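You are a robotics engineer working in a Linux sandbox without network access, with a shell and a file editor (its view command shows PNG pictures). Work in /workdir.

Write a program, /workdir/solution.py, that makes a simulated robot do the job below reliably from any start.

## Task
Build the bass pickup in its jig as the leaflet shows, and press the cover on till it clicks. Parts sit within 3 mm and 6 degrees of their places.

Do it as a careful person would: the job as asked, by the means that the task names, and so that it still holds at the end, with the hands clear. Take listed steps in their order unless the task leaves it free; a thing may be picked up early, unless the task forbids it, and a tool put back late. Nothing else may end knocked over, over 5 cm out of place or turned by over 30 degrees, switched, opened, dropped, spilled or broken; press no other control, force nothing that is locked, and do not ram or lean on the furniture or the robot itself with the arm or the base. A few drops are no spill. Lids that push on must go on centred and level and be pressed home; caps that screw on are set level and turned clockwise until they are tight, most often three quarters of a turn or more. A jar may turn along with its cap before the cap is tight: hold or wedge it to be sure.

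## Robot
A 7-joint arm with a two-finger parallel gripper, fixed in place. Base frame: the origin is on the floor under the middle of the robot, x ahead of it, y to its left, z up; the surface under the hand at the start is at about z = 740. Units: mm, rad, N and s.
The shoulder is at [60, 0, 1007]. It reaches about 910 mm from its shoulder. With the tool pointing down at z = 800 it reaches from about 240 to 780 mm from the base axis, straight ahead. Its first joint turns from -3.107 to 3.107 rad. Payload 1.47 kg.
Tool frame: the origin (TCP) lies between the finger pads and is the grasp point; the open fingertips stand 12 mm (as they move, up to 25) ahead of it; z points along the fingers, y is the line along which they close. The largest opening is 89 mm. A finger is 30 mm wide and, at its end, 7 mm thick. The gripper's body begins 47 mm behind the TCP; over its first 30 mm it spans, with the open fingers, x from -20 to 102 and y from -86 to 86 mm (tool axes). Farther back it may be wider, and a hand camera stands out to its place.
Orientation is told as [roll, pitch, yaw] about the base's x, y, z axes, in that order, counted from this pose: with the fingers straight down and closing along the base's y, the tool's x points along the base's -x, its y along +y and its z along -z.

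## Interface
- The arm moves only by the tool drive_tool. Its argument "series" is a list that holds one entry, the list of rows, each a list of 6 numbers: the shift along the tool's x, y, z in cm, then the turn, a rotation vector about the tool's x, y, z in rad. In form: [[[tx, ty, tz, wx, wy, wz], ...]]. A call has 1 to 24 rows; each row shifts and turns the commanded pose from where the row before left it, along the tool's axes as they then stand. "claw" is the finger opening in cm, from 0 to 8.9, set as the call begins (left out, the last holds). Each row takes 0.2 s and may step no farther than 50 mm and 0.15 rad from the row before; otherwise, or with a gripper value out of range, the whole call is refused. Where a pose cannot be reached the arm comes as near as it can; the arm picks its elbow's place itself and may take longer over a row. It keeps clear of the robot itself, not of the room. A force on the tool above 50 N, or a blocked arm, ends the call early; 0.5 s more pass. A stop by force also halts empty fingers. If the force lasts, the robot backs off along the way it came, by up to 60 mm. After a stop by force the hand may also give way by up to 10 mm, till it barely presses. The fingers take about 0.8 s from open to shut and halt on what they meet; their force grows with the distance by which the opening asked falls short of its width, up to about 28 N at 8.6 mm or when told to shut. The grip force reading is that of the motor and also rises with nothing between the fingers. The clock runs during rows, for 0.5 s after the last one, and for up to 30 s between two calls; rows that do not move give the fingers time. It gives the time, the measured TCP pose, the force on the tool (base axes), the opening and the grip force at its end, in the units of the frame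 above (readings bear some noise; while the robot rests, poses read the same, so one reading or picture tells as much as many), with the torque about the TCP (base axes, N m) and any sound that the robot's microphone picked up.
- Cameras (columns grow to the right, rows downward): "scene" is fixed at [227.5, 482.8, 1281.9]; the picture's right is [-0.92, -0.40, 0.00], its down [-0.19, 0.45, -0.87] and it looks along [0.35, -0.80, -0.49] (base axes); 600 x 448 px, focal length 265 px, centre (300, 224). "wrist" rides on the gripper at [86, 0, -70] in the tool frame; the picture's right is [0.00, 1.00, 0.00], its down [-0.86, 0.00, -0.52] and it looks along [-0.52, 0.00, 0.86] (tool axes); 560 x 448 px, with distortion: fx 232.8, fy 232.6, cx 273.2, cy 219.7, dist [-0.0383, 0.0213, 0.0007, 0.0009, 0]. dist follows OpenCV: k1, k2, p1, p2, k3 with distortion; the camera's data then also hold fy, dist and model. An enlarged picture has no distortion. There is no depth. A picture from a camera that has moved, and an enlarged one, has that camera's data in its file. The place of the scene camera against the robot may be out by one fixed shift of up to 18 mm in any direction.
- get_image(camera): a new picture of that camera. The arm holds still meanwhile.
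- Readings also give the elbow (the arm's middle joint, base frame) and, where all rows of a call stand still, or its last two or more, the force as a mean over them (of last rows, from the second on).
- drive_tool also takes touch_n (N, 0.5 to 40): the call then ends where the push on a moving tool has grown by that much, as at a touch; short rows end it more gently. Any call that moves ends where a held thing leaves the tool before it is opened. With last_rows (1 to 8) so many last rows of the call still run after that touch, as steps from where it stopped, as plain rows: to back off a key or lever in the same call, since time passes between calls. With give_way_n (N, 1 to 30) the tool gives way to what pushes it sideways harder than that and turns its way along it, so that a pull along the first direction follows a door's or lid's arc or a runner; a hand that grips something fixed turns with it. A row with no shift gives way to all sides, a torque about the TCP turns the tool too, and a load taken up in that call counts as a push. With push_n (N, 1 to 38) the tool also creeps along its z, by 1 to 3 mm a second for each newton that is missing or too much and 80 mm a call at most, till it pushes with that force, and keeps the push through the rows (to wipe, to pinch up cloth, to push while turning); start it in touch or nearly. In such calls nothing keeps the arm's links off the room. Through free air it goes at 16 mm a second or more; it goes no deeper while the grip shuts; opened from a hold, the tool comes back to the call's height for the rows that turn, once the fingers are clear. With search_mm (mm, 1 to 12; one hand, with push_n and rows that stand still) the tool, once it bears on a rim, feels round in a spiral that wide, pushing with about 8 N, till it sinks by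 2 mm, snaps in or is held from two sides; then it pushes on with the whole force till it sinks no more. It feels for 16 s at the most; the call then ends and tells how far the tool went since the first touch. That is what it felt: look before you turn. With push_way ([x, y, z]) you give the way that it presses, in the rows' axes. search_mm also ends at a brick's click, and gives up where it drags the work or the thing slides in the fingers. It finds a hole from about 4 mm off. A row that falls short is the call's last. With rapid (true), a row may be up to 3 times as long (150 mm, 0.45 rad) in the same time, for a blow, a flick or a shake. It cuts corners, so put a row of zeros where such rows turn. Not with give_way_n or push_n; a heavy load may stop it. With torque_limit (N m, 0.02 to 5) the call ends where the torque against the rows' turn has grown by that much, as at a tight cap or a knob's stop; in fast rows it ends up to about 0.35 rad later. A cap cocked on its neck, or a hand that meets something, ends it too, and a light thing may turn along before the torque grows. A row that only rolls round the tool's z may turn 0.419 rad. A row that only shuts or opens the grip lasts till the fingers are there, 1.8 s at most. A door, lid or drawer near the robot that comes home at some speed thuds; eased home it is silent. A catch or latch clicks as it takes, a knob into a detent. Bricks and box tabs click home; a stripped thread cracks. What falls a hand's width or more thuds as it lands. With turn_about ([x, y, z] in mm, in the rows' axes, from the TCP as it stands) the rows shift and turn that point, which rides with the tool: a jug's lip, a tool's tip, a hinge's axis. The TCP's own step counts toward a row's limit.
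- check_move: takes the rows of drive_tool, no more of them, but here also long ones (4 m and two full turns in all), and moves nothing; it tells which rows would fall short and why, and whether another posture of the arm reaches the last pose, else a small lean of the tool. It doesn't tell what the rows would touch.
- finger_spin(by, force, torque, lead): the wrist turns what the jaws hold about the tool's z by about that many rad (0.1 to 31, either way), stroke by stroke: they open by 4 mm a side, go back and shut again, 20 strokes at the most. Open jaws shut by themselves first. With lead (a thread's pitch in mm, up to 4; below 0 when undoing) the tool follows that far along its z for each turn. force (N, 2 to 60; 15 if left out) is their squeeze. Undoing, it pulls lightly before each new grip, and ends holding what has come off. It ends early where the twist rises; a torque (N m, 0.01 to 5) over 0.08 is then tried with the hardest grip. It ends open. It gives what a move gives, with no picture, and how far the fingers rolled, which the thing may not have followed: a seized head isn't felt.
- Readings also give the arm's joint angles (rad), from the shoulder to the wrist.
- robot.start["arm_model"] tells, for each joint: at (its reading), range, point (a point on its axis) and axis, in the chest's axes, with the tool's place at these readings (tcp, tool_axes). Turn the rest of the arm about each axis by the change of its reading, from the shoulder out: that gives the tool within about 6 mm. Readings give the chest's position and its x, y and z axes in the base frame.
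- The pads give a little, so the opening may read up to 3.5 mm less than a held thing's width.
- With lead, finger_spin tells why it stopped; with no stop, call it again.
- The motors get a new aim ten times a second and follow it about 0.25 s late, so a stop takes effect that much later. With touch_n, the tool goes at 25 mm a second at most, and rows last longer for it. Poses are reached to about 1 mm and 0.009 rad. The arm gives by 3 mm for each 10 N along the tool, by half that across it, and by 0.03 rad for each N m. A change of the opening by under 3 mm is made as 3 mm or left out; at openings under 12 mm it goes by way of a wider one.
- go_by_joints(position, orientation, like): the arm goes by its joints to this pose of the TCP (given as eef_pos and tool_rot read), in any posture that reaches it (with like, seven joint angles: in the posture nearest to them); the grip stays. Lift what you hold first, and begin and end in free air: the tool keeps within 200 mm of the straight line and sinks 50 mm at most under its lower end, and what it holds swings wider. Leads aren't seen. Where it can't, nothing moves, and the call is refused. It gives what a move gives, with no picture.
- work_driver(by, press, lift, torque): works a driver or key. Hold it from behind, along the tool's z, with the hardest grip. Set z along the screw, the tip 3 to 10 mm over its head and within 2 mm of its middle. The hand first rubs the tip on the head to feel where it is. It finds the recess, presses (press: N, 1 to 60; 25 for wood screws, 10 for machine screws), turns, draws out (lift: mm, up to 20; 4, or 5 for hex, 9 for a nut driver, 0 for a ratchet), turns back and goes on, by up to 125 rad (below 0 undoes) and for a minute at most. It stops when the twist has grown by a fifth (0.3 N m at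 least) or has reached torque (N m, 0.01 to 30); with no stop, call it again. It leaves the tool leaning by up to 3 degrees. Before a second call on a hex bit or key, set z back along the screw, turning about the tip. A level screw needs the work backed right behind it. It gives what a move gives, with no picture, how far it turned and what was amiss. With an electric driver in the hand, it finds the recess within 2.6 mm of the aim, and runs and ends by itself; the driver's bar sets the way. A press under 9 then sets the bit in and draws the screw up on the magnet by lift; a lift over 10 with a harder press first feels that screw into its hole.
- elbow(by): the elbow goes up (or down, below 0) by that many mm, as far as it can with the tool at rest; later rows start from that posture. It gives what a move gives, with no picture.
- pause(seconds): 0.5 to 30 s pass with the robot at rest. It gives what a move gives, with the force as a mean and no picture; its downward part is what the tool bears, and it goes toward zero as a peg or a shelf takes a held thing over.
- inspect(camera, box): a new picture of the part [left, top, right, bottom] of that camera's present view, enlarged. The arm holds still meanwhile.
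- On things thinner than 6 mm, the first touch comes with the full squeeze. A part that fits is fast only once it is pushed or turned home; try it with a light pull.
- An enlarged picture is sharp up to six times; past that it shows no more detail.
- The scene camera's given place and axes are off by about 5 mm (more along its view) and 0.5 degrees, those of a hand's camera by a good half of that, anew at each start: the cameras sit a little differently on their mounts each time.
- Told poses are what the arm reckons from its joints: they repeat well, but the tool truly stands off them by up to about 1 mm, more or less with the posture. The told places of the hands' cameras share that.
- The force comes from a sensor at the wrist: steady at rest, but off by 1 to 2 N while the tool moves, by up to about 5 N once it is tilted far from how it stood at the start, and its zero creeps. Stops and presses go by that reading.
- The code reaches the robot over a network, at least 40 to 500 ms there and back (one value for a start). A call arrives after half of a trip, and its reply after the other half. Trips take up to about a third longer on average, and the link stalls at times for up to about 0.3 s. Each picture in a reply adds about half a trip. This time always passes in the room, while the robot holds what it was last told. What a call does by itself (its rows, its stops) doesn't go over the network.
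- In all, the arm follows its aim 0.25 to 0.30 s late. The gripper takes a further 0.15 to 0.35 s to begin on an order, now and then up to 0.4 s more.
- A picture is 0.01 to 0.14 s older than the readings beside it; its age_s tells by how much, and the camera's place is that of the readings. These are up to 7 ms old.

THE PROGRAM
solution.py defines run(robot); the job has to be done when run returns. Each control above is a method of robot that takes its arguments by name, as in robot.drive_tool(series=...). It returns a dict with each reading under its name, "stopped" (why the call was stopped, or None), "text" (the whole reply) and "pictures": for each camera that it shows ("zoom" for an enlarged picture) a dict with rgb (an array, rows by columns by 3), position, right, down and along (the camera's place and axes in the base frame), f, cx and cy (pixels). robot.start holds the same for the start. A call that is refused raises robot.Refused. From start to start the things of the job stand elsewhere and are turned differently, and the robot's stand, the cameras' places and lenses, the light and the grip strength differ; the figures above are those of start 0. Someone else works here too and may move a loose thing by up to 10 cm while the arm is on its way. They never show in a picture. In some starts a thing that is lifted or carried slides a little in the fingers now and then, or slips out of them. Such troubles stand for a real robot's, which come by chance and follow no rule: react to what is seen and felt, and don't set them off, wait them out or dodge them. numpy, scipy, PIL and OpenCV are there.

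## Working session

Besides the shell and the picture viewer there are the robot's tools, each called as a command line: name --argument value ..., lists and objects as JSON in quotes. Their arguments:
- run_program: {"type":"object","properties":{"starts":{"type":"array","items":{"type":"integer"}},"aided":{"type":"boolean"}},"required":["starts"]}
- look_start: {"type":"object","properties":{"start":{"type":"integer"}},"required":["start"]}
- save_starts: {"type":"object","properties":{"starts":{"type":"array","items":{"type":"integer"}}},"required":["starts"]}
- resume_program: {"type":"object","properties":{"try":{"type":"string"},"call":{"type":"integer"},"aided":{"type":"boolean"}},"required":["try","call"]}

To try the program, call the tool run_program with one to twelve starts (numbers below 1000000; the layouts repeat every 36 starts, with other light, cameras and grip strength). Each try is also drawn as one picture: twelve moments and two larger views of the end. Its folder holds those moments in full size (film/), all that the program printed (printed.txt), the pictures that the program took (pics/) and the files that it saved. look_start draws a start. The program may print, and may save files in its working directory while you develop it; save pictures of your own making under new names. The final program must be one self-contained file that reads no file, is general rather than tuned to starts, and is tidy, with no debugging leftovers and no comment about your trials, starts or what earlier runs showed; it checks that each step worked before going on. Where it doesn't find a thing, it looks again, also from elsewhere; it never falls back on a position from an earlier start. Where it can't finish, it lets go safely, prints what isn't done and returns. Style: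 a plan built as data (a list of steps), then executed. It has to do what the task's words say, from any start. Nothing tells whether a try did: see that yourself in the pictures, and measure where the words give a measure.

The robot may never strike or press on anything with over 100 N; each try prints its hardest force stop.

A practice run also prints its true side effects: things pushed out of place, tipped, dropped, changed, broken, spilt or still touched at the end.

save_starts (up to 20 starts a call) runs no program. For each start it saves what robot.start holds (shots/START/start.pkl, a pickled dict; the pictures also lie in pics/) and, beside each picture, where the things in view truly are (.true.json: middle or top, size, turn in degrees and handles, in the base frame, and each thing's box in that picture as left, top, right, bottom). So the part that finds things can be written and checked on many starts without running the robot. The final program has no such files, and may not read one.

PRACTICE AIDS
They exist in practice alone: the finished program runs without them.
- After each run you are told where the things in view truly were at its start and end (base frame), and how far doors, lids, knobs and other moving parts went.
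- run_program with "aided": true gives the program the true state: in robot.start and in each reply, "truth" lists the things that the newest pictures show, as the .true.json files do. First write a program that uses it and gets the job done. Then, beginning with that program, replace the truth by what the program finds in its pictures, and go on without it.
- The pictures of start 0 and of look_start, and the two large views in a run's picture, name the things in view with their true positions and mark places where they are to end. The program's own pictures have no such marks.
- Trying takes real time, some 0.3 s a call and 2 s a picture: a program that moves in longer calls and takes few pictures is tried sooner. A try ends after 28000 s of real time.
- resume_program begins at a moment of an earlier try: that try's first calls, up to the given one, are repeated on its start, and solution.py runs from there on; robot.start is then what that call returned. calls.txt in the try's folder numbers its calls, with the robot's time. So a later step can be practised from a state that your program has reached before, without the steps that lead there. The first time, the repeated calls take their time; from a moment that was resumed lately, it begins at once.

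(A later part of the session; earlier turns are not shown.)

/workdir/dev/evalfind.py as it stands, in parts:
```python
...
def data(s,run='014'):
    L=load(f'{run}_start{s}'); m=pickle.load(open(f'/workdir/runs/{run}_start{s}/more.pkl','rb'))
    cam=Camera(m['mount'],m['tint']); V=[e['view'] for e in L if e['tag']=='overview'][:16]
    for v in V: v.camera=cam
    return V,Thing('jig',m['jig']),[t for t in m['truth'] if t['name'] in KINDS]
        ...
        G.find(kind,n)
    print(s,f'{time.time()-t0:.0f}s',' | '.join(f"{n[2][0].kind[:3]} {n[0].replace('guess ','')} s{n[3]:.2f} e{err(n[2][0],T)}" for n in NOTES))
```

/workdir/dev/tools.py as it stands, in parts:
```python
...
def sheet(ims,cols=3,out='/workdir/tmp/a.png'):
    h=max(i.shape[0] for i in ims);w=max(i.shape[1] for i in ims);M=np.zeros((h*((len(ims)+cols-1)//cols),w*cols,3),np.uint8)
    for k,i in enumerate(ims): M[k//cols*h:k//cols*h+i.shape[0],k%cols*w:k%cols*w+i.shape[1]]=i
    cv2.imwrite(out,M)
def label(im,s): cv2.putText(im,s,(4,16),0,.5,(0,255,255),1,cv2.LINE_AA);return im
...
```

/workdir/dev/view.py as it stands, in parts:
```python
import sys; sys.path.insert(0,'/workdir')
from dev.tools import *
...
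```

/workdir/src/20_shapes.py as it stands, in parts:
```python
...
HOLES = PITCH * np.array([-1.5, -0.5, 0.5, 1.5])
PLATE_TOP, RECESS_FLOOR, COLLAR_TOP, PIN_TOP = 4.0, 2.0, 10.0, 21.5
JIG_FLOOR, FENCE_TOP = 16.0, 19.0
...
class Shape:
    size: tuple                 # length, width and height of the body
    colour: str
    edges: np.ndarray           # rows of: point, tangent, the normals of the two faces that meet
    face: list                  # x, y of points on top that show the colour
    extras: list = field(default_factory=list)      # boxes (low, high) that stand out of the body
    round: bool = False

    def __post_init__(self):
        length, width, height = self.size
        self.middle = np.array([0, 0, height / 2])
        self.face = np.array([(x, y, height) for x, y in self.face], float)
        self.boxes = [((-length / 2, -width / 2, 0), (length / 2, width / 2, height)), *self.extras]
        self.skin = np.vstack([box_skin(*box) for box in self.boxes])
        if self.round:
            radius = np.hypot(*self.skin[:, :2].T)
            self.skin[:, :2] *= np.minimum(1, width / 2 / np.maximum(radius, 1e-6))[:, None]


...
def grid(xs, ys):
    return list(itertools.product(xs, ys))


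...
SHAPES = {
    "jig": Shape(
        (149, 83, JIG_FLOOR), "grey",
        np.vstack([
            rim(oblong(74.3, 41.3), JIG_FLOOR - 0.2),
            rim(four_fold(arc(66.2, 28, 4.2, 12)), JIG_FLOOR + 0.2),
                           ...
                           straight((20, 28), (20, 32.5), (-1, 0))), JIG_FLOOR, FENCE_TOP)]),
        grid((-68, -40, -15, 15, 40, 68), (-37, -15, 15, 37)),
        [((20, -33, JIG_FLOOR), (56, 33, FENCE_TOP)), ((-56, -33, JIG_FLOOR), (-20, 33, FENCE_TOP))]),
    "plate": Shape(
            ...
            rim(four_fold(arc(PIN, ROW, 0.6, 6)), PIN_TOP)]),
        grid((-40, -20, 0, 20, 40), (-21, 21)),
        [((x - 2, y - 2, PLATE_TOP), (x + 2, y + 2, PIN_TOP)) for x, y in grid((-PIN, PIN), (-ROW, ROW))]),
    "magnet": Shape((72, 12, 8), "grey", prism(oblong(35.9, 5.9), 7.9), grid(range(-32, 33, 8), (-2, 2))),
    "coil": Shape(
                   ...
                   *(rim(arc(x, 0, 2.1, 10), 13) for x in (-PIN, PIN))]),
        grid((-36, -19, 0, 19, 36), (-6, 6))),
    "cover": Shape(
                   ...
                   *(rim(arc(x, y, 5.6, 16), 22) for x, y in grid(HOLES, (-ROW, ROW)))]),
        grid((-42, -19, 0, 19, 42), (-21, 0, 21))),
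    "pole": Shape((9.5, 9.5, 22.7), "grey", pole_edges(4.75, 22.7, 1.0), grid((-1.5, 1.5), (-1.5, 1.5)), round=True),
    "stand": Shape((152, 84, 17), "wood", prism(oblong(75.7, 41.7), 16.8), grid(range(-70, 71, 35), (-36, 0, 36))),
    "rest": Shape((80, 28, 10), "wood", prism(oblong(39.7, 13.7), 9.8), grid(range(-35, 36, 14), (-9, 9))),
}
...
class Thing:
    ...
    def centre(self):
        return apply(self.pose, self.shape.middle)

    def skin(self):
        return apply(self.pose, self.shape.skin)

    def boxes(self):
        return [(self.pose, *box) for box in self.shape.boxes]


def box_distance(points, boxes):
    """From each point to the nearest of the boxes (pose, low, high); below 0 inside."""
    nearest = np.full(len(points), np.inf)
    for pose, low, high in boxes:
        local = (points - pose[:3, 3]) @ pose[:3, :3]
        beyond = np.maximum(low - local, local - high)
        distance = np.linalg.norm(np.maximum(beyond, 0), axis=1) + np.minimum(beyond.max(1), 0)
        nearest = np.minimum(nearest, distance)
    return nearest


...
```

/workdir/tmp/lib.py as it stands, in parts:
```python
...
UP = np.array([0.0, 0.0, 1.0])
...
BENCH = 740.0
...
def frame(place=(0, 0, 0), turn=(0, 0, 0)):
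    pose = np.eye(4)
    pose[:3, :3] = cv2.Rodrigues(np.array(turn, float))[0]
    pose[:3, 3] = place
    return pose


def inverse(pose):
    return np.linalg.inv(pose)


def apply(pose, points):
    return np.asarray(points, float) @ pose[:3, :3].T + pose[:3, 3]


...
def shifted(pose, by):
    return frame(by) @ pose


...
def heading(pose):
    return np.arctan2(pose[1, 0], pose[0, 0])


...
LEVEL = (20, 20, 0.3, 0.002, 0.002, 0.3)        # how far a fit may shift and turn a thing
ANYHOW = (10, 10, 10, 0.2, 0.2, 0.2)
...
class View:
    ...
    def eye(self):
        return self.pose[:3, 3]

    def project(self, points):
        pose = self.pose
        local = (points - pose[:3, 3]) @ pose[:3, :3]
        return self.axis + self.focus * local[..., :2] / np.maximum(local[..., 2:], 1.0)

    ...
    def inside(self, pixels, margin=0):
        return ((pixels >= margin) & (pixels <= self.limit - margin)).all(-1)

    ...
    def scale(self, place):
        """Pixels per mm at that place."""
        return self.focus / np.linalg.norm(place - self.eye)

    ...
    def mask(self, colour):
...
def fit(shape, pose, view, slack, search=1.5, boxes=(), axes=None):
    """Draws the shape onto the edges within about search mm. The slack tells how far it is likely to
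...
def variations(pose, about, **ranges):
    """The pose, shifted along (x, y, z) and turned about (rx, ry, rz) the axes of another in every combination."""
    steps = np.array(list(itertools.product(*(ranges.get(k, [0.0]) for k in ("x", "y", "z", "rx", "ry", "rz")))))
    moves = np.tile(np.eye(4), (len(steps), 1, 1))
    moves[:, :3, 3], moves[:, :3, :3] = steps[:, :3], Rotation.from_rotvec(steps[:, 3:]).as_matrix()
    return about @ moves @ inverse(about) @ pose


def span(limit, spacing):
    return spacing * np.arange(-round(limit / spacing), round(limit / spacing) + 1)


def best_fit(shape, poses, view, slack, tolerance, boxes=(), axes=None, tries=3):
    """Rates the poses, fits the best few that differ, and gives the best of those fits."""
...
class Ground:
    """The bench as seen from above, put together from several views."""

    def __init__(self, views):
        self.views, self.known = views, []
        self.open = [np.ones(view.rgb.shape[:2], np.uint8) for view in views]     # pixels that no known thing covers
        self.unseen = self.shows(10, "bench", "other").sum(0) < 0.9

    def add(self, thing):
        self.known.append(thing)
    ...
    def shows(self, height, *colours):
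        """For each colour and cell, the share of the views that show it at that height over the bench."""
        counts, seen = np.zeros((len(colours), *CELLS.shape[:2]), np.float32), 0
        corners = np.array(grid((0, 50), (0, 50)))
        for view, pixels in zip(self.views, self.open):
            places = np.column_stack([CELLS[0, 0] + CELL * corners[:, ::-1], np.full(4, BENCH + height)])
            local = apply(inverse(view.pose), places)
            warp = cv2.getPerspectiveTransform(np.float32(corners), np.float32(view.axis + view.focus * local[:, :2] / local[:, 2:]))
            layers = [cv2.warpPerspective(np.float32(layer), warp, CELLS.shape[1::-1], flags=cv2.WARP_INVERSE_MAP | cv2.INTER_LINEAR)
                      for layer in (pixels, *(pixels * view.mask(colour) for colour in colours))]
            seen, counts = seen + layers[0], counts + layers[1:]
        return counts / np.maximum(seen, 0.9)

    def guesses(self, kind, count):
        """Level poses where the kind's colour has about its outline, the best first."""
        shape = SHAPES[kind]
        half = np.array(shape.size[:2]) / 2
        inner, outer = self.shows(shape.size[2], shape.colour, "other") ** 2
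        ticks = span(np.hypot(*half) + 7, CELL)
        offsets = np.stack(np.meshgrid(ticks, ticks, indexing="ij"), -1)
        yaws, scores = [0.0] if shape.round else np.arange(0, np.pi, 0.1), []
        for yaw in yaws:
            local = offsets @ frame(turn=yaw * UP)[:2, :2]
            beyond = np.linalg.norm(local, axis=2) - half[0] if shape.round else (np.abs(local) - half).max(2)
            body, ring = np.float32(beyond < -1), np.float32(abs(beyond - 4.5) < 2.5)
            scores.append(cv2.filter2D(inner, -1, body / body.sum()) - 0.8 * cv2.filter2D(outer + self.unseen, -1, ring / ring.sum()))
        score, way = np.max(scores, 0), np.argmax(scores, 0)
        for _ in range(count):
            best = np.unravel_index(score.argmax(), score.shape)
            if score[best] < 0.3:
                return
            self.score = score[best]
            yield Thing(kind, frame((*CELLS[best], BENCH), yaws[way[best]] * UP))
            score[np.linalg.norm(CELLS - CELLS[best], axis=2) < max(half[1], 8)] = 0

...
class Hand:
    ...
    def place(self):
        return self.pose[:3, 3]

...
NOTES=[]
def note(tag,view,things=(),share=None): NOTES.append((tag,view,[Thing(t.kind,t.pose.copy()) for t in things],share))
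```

```bash
cd /workdir && cp -r src old/src_a && python3 - <<'E'
from dev.sub import sub
import re
f='src/20_shapes.py'
sub(f,'''    face: list                  # x, y of points on top that show the colour
    extras: list = field(default_factory=list)      # boxes (low, high) that stand out of the body
    round: bool = False
''','''    extras: list = field(default_factory=list)      # boxes (low, high) that stand out of the body
    reversible: bool = False    # it is the same upside down
    round: bool = False
''')
sub(f,'''        self.face = np.array([(x, y, height) for x, y in self.face], float)
''','''        self.flips = [(1, 1, 1), (-1, -1, 1)] + [(1, -1, -1), (-1, 1, -1)] * self.reversible
''')
sub(f,'''        grid((-68, -40, -15, 15, 40, 68), (-37, -15, 15, 37)),
''','')
sub(f,'''        grid((-40, -20, 0, 20, 40), (-21, 21)),
''','')
sub(f,", grid(range(-32, 33, 8), (-2, 2))),",", reversible=True),")
sub(f,"        grid((-36, -19, 0, 19, 36), (-6, 6))),","        reversible=True),")
sub(f,''']),
        grid((-42, -19, 0, 19, 42), (-21, 0, 21))),''',"])),")
sub(f,"grid((-1.5, 1.5), (-1.5, 1.5)), round=True","reversible=True, round=True")
sub(f,", grid(range(-70, 71, 35), (-36, 0, 36))),","),")
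sub(f,", grid(range(-35, 36, 14), (-9, 9))),","),")
sub(f,"PLATE_TOP, RECESS_FLOOR, COLLAR_TOP, PIN_TOP = 4.0, 2.0, 10.0, 21.5","RECESS_FLOOR, PLATE_TOP, COLLAR_TOP, PIN_TOP, COIL_TOP = 2.0, 4.0, 10.0, 21.5, 23.0")
sub(f,'''def box_distance(points, boxes):''','''def boxes_of(things):
    return [box for thing in things for box in thing.boxes()]


def corners(boxes):
    return np.vstack([apply(pose, list(itertools.product(*zip(low, high)))) for pose, low, high in boxes])


def box_distance(points, boxes):''')
E
cat > src/35_finding.py <<'E'


# ---------------------------------------------------------------- finding things

CELL = 2.0
CELLS = np.stack(np.meshgrid(np.arange(220, 960, CELL), np.arange(-540, 540, CELL), indexing="ij"), -1)
PLAIN, LIKELY = 0.8, 0.62       # shares of the outline


def turns(rolls=(0,), pitches=(0,), yaws=(0,)):
    return Rotation.from_euler("xyz", list(itertools.product(rolls, pitches, yaws))).as_matrix()


def resting(shape, places, axes):
    """Poses with each of the axes, with the shape's middle over each of the places and its lowest point level with it."""
    origins = -axes @ shape.middle
    origins[:, 2] = -(axes[:, 2] @ shape.skin.T).min(1)
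    poses = np.tile(np.eye(4), (len(places), len(axes), 1, 1))
    poses[..., :3, :3], poses[..., :3, 3] = axes, origins + np.array(places)[:, None]
    return poses.reshape(-1, 4, 4)


def on_top(places, boxes):
    """The places (x, y) with the height of the bench or of the highest box there."""
    heights = np.full(len(places), BENCH)
    for box in boxes:
        top = corners([box])[:, 2].max()
        under = box_distance(np.column_stack([places, np.full(len(places), top - 1)]), [box]) < 0
        heights[under] = np.maximum(heights[under], top)
    return np.column_stack([places, heights])


def around(place, reach, spacing):
    return np.array(grid(span(reach, spacing), span(reach, spacing))) + place[:2]


def better(*fits):
    return max(fits, key=lambda f: f[1])


def search(shape, places, view, boxes, yaw=None):
    """Fits a thing that stands, leans or lies on one of the places, perhaps near a known yaw."""
    if shape.round:
        ways = [turns(), turns((0,), (np.pi / 2,), span(1.5, 0.17))]
        if len(places) < 500:
            ways.append(turns((0,), (0.25, 0.5, 0.75, 1.0, 1.3), span(3.0, 0.33)))
    elif yaw is None:
        ways = [turns((roll,), (0,), span(np.pi / 2, 0.06)) for roll in (0, np.pi / 2)[:1 + shape.reversible]]
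    else:
        ways = [turns(span(0.3, 0.1), span(0.28, 0.07), yaw + span(0.1, 0.05))]
    pose, share = better(*(best_fit(shape, resting(shape, places, way), view, ANYHOW, 1.5 if shape.round else 2.5, boxes)
                           for way in ways))
    gap = apply(pose, shape.skin)[:, 2].min() - BENCH
    if abs(gap) < 4:        # one picture tells little about distance, so it is taken to touch the bench
        ray = apply(pose, shape.middle) - view.eye
        return fit(shape, shifted(pose, -gap * ray / ray[2]), view, (3, 3, 0.1, 0.05, 0.05, 0.05), 0.8, boxes)
    return pose, share


def locate(thing, view, boxes, reach=4.0, may_lean=True):
    """Fits a thing near its present pose."""
    shape, spacing = thing.shape, max(1.0, reach / 4)
    guesses = variations(thing.pose, frame(thing.centre), x=span(reach, spacing), y=span(reach, spacing), rz=span(0.08, 0.027))
    pose, share = best_fit(shape, guesses, view, LEVEL, spacing + 0.3, boxes, tries=2)
    if share < PLAIN and may_lean:
        places = around(thing.centre, 10, 2 if shape.round else 3)
        places = np.column_stack([places, np.full(len(places), thing.skin()[:, 2].min())])
        other = better(fit(shape, pose, view, ANYHOW, 1.5, boxes), search(shape, places, view, boxes, heading(pose)))
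        if other[1] > share + 0.08:
            return other
    return pose, share


class Ground:
    """The bench as seen from above, put together from several views."""

    def __init__(self, views, known=()):
        self.views, self.known = views, []
        self.open = [np.ones(view.rgb.shape[:2], np.uint8) for view in views]     # pixels that no known thing covers
        self.unseen = self.shows(10, "bench", "other").sum(0) < 0.9
        for thing in known:
            self.add(thing)

    def add(self, thing):
        self.known.append(thing)
        for view, pixels in zip(self.views, self.open):
            for pose, low, high in thing.boxes():
                outline = view.project(corners([(pose, np.subtract(low, (2, 2, 0)), np.add(high, (2, 2, 1)))]))
                cv2.fillConvexPoly(pixels, cv2.convexHull(np.int32(np.rint(outline))), 0)

    def shows(self, height, *colours):
        """For each colour and cell, the share of the views that show it at that height over the bench."""
        counts, seen = np.zeros((len(colours), *CELLS.shape[:2]), np.float32), 0
        cells = np.array(grid((0, 50), (0, 50)))
        places = np.column_stack([CELLS[0, 0] + CELL * cells[:, ::-1], np.full(4, BENCH + height)])
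        for view, pixels in zip(self.views, self.open):
            local = apply(inverse(view.pose), places)
            warp = cv2.getPerspectiveTransform(np.float32(cells), np.float32(view.axis + view.focus * local[:, :2] / local[:, 2:]))
            layers = [cv2.warpPerspective(np.float32(layer), warp, CELLS.shape[1::-1], flags=cv2.WARP_INVERSE_MAP | cv2.INTER_LINEAR)
                      for layer in (pixels, *(pixels * view.mask(colour) for colour in colours))]
            seen, counts = seen + layers[0], counts + layers[1:]
        return counts / np.maximum(seen, 0.9)

    def guesses(self, kind, count, least):
        """Level poses where the kind's colour has about its outline, the best first."""
        shape = SHAPES[kind]
        half = np.array(shape.size[:2]) / 2
        inner, outer = self.shows(shape.size[2], shape.colour, "other") ** 2
        ticks = span(np.hypot(*half) + 7, CELL)
        offsets = np.stack(np.meshgrid(ticks, ticks, indexing="ij"), -1)
        yaws, scores = [0.0] if shape.round else np.arange(0, np.pi, 0.1), []
        for yaw in yaws:
            local = offsets @ frame(turn=yaw * UP)[:2, :2]
            beyond = np.linalg.norm(local, axis=2) - half[0] if shape.round else (np.abs(local) - half).max(2)
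            body, ring = np.float32(beyond < -1), np.float32(abs(beyond - 4.5) < 2.5)
            scores.append(cv2.filter2D(inner, -1, body / body.sum()) - 0.8 * cv2.filter2D(outer + self.unseen, -1, ring / ring.sum()))
        score, way = np.max(scores, 0), np.argmax(scores, 0)
        for _ in range(count):
            best = np.unravel_index(score.argmax(), score.shape)
            if score[best] < least:
                return
            yield Thing(kind, frame((*CELLS[best], BENCH), yaws[way[best]] * UP))
            score[np.linalg.norm(CELLS - CELLS[best], axis=2) < max(half[1], 8)] = 0

    def best_views(self, thing):
        """The two nearest of the views that show most of the thing."""
        shares = {view: view.inside(view.project(thing.skin()[::5]), 4).mean() for view in self.views}
        views = sorted(self.views, key=lambda view: 0.2 / view.scale(thing.centre) - shares[view])
        return [view for view in views[:2] if shares[view] > 0.3]

    def find(self, kind, count):
        """Adds up to that many things of the kind, if they are plain to see."""
        shape = SHAPES[kind]
        least_colour, least_share = (0.96, 0.45) if shape.round else (0.6, 0.7)
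        for thing in self.guesses(kind, count + 3, least_colour):
            same = [other for other in self.known if other.kind == kind]
            views = self.best_views(thing)
            if count and views and box_distance(thing.centre[None], boxes_of(same))[0] > 3:
                may_lean = shape.colour != "wood" and not shape.round
                thing.pose, share = better(*(locate(thing, view, boxes_of(self.known), 4, may_lean) for view in views))
                note("guess", views[0], [thing], share)
                if share > least_share:
                    self.add(thing)
                    count -= 1

    def remainder(self):
        """The cells of large unknown things or out of sight, and those of each small unknown thing."""
        other = np.maximum(*(self.shows(height, "other")[0] for height in (6, 18))) > 0.6
        patches, count = ndimage.label(ndimage.binary_opening(other, np.ones((2, 2))) | self.unseen, np.ones((3, 3)))
        areas = np.bincount(patches.ravel()) * CELL ** 2
        small = [i for i in np.argsort(-areas) if i and 30 < areas[i] < 3000 and not self.unseen[patches == i].any()]
        return (areas[patches] > 30) & (patches > 0) & ~np.isin(patches, small), [patches == i for i in small]
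E
cat > dev/evalfind2.py <<'E'
import sys,time; sys.path.insert(0,'/workdir')
from dev.evalfind import *
ims=[]
for s in sys.argv[1:]:
    V,jig,T=data(s); t0=time.time(); NOTES.clear()
    G=Ground(V,[jig])
    for kind,n in (('stand',1),('cover',1),('plate',1),('rest',1),('coil',2),('magnet',1),('pole',8)):
        G.find(kind,n)
    big,small=G.remainder()
    print(s,f'{time.time()-t0:.0f}s',' '.join(f"{t.kind[:3]}{err(t,T)}" for t in G.known[1:]),[(CELLS[m].mean(0).round().tolist(),int(m.sum()*4)) for m in small])
    im=np.zeros((*CELLS.shape[:2],3),np.uint8); im[big]=(90,90,90); im[G.unseen]=(40,40,90)
    for m in small: im[m]=(0,255,255)
    for t in G.known:
        c=np.int32((corners(t.boxes()[:1])[:,:2]-CELLS[0,0])/CELL)[:,::-1].copy(); cv2.polylines(im,[cv2.convexHull(c)],True,(0,255,0),1)
    ims.append(label(im[::-1,::-1].copy(),s))
sheet(ims,3)
E
python3 dev/evalfind2.py 10 12 19 21 24 25 26 29 31 34 35
```

```text
10 29s sta0 cov1 pla2/t5:5 res1 coi1 coi1 mag1/t0:6 pol1 pol1 pol1 pol1 pol2 pol2 pol1 [([774.0, 189.0], 72), ([252.0, 223.0], 40), ([274.0, 116.0], 36), ([270.0, 228.0], 32)]
12 21s sta2 cov2 pla1 res1 coi1 coi1 mag1 pol0 pol2 pol1 pol1 pol1 pol1 [([565.0, 213.0], 48), ([442.0, 100.0], 32)]
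19 17s sta2 cov1 pla1 res1 coi1 coi0 mag1 pol0 pol2 pol1 pol1 pol1 pol1 pol1 [([565.0, -130.0], 244)]
21 16s sta0 cov1 pla1 res1 coi2 coi3 mag1 pol2 pol0 pol2 pol1 pol2 pol2 [([355.0, 123.0], 184), ([624.0, -95.0], 44)]
24 23s sta1 cov1 pla2/t9:10 res1 coi1 coi0 mag1 pol1 pol1 pol1 pol0 pol0 pol1 pol1 pol1 [([875.0, -343.0], 32)]
25 17s sta1 cov0 pla0 res0 coi1 coi1 mag1 pol1 pol1 pol1 pol1 pol0 [([558.0, 263.0], 44), ([582.0, 219.0], 44), ([430.0, 43.0], 40)]
26 17s sta1 cov1 pla1 res1 coi1 coi1 mag1 pol1 pol1 pol1 pol1 pol1 pol1 pol1 [([642.0, -66.0], 164)]
29 21s sta1 cov0 pla0 res1 coi1 coi0 mag1 pol1 pol2 pol1 pol0 pol1 pol1 pol1 []
31 20s sta0 cov1 pla1 res1 coi2 coi2 mag1 pol2 pol1 pol1 pol2 pol1 pol1 pol2 [([764.0, 117.0], 64)]
34 23s sta2 cov1 pla1 res2 coi1 coi2 mag1 pol1 pol2 pol2 pol2 pol2 pol1 pol1 pol0 []
35 29s sta1 cov1 pla3/t15:15 coi1 coi1 mag1/t0:10 pol0 pol1 pol0 pol0 pol1 pol1 pol0 pol1 [([596.0, -162.0], 936), ([679.0, 208.0], 48), ([271.0, 101.0], 40)]
```

View /workdir/tmp/a.png

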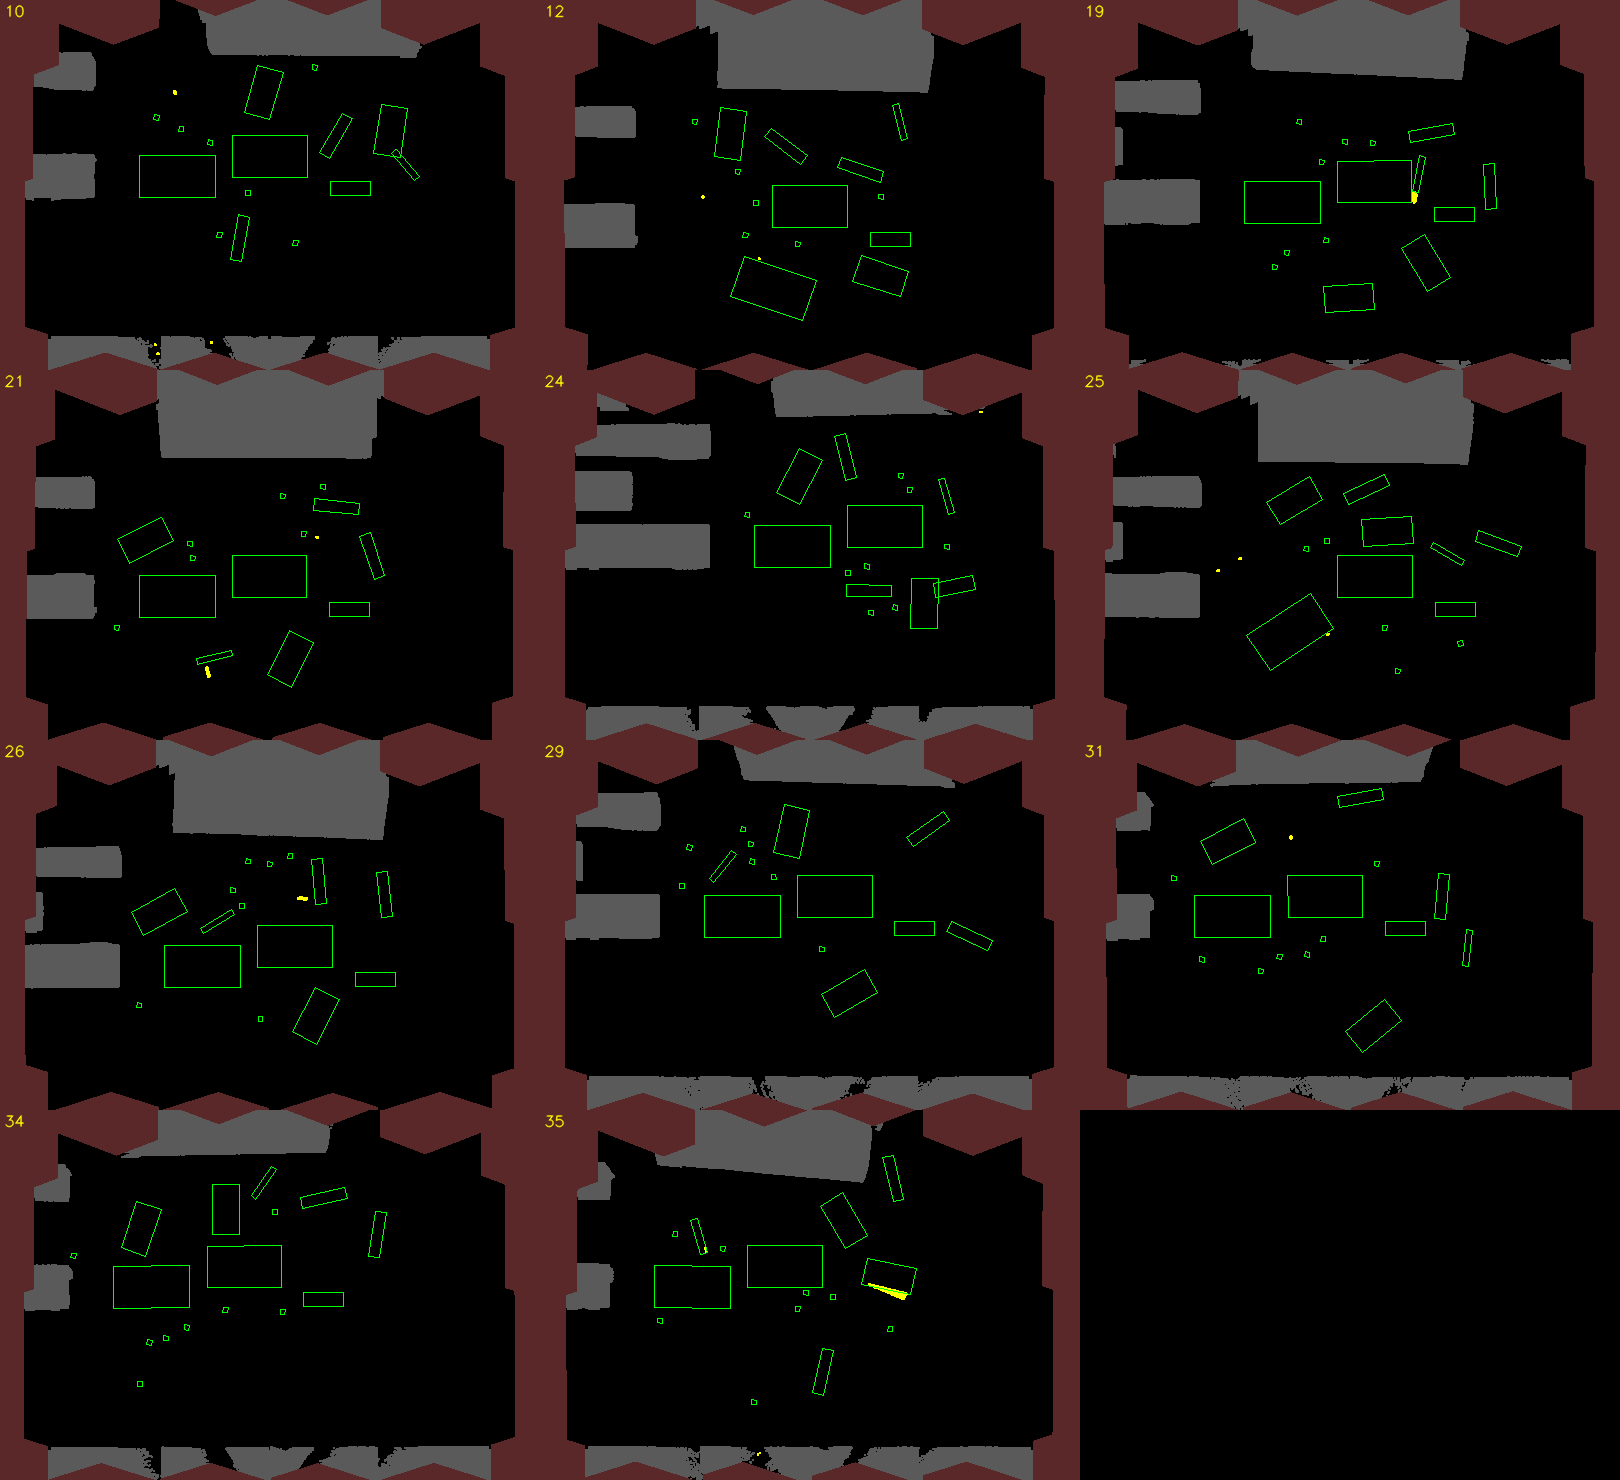

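```bash
cd /workdir && cat > tmp/t1.py <<'E'
import sys; sys.path.insert(0,'/workdir')
from dev.evalfind import *
ims=[]
for s,p in ((12,(442,100)),(25,(430,43)),(35,(690,215)),(35,(600,-165)),(10,(640,-270)),(19,(575,-130))):
    V,jig,T=data(s)
    print(s,[(t['name'][:12],t['centre'],t['tilt'],t['yaw'],t['foot_top_z']) for t in T if np.hypot(*(np.array(t['centre'][:2])-p))<60])
    P=np.array([*p,750.]); vs=sorted([v for v in V if v.inside(v.project(P),25)],key=lambda v:-v.scale(P))[:2]
    for v in vs:
        u=v.project(P); r=55*v.scale(P); M=np.array([[190/r,0,190-u[0]*190/r],[0,190/r,190-u[1]*190/r]])
        ims.append(label(cv2.warpAffine(v.rgb[:,:,::-1].copy(),M,(380,380),flags=cv2.INTER_CUBIC),str(s)))
sheet(ims,4)
E
python3 tmp/t1.py
```

```text
12 [('steel pole p', [445.0, 99.0, 752.0], 27, -96.0, [739.0, 765.0]), ('steel pole p', [490.0, 130.0, 751.0], 0, 158.0, [740.0, 763.0])]
25 [('steel pole p', [427.0, 41.0, 752.0], 30, 56.0, [739.0, 765.0])]
35 [('ceramic bar ', [706.0, 222.0, 744.0], 0, -164.0, [740.0, 748.0]), ('steel pole p', [682.0, 176.0, 751.0], 0, 177.0, [740.0, 763.0])]
35 [('pickup base ', [630.0, -159.0, 759.0], 15, -102.0, [740.0, 779.0]), ('plate rest', [608.0, -158.0, 745.0], 0, -113.0, [740.0, 750.0])]
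10 [('ceramic bar ', [631.0, -270.0, 744.0], 0, -140.0, [740.0, 748.0])]
19 [('ceramic bar ', [612.0, -138.0, 744.0], 0, 169.0, [740.0, 748.0]), ('steel pole p', [564.0, -132.0, 745.0], 90, 79.0, [738.0, 751.0])]
```

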